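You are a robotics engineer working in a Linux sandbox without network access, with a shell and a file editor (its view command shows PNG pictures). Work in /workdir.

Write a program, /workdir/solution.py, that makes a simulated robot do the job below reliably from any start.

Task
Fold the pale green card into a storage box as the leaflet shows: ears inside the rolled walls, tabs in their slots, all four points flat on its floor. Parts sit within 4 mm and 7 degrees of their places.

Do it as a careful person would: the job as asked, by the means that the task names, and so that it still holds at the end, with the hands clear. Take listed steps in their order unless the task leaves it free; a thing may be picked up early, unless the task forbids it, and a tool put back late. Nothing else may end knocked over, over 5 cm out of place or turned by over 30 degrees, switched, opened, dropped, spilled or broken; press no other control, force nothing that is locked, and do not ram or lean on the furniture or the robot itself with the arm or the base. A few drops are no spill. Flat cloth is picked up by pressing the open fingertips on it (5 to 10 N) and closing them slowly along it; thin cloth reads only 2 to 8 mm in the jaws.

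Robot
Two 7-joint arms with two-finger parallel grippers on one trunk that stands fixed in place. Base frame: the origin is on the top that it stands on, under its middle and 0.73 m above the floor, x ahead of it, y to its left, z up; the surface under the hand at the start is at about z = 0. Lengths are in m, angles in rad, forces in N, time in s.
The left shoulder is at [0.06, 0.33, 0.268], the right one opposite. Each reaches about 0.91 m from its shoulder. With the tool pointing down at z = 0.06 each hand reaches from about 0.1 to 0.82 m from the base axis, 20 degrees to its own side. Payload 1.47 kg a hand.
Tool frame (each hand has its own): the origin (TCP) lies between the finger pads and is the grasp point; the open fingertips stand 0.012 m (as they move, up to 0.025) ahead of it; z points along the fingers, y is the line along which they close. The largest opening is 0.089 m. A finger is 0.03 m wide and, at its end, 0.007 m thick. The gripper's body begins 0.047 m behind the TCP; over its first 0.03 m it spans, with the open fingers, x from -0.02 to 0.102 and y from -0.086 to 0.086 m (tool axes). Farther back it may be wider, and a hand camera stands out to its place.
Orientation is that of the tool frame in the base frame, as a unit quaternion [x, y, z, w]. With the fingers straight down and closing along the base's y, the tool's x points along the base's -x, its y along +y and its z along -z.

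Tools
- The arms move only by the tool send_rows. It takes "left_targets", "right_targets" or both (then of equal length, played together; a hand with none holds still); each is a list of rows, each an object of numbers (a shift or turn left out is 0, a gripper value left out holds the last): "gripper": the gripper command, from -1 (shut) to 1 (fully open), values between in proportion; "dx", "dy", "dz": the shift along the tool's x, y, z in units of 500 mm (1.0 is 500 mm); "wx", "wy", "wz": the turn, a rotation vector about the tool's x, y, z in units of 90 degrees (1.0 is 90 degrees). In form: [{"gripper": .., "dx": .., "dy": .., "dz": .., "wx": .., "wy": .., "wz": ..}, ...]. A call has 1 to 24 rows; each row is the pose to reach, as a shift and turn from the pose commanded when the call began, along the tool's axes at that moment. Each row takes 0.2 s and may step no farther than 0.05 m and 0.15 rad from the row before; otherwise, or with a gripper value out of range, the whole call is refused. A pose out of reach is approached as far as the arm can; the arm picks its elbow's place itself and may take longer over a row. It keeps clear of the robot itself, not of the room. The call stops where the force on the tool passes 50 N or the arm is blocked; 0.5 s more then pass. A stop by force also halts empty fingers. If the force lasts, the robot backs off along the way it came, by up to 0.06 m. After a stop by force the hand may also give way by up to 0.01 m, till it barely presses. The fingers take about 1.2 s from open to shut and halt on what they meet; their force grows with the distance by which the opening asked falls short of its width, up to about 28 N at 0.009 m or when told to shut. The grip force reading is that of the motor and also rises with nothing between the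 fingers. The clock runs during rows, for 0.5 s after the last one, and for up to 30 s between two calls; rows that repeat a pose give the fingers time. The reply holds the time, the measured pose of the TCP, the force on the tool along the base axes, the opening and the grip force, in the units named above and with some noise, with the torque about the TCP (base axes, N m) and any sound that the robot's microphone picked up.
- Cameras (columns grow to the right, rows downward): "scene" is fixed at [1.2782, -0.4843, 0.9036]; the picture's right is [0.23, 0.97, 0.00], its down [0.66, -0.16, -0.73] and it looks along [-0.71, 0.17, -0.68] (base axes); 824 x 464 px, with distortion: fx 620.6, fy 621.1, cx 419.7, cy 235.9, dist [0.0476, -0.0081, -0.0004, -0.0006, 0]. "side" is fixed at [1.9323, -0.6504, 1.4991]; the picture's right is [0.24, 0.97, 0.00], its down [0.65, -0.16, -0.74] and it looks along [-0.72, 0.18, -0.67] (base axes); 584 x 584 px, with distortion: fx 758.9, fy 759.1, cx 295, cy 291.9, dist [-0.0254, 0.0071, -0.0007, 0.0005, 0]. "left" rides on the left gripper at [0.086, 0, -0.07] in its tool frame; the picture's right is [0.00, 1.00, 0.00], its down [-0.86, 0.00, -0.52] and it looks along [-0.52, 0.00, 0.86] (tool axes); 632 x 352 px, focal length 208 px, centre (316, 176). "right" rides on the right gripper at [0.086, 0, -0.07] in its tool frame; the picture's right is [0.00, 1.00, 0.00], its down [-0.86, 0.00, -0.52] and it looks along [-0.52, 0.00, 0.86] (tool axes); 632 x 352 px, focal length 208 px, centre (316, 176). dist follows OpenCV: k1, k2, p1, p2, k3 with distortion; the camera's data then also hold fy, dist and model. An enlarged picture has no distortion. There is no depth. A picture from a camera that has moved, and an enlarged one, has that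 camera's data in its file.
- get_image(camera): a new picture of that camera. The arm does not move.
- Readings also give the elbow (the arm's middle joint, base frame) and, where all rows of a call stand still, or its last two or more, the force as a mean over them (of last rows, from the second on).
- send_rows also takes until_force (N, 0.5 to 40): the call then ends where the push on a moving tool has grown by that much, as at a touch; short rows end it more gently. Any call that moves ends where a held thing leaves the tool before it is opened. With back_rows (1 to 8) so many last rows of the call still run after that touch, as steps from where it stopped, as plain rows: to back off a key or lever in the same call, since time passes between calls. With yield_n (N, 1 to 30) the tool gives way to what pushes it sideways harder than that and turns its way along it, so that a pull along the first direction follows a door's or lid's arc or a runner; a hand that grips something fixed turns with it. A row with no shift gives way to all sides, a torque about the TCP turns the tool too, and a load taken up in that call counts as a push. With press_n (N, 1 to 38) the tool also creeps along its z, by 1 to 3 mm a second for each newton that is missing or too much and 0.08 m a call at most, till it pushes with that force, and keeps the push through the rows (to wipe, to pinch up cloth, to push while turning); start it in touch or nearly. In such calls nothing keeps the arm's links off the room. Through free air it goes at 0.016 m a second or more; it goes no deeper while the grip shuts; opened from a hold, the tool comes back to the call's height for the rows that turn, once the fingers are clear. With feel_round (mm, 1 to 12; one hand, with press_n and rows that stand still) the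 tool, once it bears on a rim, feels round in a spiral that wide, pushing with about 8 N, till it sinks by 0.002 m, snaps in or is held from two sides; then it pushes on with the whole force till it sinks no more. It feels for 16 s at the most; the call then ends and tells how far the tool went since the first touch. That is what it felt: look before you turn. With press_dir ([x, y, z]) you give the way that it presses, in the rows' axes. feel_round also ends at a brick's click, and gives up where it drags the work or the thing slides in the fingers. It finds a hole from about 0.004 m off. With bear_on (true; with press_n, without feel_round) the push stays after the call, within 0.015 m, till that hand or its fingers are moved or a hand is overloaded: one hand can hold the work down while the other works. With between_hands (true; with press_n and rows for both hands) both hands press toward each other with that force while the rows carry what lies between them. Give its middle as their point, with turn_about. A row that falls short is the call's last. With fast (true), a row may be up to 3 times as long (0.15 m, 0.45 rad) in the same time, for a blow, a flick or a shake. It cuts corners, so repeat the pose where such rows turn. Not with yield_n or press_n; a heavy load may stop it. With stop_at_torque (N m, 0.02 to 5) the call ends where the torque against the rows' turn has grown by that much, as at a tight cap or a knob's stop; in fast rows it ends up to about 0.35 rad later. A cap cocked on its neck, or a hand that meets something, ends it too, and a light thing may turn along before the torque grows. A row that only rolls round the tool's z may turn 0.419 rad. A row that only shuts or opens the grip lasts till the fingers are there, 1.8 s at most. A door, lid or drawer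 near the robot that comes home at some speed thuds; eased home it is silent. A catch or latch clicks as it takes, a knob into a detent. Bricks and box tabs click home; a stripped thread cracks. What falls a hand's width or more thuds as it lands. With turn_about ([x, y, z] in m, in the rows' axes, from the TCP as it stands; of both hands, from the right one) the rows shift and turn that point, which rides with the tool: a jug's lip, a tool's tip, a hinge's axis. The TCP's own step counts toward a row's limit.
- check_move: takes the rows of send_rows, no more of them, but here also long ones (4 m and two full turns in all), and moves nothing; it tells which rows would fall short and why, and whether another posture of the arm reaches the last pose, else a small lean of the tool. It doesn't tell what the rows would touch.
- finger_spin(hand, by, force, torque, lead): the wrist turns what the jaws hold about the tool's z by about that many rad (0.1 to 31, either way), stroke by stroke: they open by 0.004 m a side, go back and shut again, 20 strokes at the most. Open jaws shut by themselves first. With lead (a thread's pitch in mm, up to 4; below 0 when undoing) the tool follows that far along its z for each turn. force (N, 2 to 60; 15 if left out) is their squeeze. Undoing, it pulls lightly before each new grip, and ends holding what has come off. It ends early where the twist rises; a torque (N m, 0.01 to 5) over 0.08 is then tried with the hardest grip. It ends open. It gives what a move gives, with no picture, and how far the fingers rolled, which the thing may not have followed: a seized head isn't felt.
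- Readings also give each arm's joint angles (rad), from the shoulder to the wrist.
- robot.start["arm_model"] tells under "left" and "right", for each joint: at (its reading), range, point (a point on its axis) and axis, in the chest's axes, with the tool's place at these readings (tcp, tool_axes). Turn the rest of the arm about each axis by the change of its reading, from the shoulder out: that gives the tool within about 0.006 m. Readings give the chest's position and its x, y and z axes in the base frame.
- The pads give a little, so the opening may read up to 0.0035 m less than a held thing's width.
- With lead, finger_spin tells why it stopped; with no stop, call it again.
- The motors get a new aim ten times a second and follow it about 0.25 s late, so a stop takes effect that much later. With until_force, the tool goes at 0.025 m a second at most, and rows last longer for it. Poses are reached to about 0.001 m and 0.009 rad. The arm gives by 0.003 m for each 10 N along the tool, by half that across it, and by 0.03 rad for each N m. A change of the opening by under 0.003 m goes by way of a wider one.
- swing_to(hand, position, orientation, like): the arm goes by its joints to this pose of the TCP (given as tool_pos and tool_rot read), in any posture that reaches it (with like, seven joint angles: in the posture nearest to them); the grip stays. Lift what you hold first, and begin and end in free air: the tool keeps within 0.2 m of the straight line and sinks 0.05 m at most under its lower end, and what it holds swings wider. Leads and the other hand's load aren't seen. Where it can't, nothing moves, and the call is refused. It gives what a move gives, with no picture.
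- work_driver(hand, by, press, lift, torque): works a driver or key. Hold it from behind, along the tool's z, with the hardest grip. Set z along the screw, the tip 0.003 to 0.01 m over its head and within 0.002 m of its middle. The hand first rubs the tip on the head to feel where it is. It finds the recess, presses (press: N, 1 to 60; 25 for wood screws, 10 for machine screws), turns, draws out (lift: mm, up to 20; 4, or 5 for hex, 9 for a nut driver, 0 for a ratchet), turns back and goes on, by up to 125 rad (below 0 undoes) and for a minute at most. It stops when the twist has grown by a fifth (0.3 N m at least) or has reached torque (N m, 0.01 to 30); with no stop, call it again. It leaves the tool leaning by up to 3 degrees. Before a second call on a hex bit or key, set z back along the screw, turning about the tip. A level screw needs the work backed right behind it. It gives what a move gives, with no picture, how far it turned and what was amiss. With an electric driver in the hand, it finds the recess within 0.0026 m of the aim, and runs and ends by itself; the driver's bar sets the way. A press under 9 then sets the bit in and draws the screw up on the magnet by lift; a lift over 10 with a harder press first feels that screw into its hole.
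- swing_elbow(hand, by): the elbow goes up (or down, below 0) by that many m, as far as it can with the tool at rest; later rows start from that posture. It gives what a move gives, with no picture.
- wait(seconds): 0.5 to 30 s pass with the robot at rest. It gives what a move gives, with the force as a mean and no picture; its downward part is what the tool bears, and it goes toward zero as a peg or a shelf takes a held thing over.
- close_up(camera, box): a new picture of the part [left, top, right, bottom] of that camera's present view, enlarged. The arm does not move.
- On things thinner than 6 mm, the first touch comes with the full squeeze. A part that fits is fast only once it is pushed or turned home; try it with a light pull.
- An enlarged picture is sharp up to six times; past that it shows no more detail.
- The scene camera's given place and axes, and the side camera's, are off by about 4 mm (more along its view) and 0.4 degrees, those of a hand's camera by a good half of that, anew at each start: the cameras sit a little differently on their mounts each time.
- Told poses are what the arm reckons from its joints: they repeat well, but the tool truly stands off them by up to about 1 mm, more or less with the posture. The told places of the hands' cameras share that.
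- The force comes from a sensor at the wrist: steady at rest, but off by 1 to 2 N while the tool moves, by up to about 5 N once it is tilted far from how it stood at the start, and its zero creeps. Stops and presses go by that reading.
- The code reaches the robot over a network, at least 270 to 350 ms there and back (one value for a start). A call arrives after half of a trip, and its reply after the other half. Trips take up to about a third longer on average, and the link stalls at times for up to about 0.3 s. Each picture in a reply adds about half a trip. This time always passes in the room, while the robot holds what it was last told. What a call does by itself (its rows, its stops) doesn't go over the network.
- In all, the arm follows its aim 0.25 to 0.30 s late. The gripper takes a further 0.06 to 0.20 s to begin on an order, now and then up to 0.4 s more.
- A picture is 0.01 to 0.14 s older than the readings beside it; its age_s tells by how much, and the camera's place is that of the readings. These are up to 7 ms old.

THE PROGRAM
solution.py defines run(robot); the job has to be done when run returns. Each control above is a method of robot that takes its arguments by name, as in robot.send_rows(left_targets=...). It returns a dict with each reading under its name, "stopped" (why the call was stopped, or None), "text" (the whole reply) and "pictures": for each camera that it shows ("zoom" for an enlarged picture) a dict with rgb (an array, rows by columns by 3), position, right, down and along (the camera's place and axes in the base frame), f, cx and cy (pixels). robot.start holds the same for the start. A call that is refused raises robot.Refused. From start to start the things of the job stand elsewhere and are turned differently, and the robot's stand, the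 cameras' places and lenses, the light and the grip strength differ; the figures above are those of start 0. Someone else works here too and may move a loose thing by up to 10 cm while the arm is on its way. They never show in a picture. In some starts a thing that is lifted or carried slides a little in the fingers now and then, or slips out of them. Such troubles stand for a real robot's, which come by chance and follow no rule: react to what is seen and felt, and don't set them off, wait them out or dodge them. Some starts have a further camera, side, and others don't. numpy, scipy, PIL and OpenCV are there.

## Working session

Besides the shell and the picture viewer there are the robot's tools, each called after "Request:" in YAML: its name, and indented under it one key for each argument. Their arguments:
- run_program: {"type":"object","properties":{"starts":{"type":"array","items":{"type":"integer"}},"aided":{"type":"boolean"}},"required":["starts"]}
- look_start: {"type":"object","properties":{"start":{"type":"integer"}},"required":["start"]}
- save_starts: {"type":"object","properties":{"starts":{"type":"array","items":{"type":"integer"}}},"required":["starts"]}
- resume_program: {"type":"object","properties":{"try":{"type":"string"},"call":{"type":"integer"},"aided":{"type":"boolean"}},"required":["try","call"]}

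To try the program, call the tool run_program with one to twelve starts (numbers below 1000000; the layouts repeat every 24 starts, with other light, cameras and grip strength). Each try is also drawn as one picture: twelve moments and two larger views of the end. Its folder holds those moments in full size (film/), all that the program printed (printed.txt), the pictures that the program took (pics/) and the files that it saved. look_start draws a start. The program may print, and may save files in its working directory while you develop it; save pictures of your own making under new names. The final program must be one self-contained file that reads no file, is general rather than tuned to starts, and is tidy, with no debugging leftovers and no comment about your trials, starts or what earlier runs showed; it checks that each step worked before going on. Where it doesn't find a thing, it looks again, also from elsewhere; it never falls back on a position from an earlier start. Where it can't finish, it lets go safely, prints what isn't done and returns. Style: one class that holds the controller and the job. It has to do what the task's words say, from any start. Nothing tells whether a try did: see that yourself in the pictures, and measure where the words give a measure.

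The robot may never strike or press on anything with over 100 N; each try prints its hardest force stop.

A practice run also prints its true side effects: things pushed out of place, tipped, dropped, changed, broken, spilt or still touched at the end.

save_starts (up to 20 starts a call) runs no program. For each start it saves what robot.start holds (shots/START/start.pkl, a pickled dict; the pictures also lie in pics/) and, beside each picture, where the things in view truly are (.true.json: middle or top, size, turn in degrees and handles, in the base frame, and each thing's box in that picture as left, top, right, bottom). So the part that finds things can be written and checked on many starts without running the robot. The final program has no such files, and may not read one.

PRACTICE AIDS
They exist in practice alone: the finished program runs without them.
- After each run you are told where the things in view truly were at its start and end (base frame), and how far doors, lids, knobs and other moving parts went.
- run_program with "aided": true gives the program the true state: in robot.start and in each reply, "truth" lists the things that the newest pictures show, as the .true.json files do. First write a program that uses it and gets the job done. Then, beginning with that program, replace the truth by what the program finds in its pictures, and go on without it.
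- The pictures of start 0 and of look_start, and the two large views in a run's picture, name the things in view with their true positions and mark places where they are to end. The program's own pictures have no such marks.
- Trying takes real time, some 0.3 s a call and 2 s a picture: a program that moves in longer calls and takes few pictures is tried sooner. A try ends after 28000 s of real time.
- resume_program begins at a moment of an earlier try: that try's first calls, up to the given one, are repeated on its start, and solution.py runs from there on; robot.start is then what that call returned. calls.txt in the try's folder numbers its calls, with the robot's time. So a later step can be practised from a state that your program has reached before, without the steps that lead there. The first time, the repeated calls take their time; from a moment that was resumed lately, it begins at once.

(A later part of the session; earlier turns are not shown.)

View /workdir/runs/066_start161/film.png

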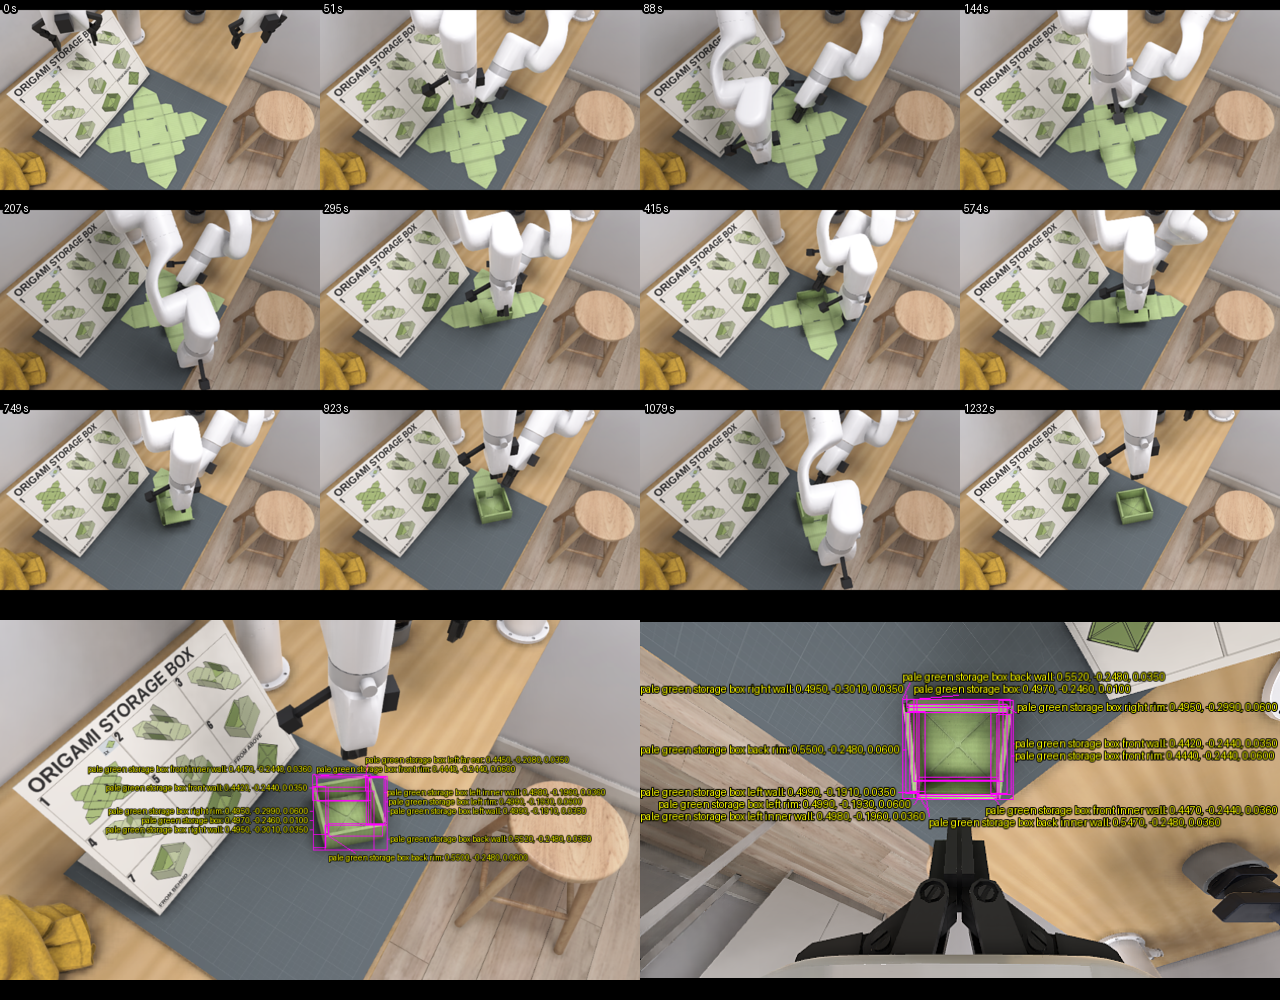

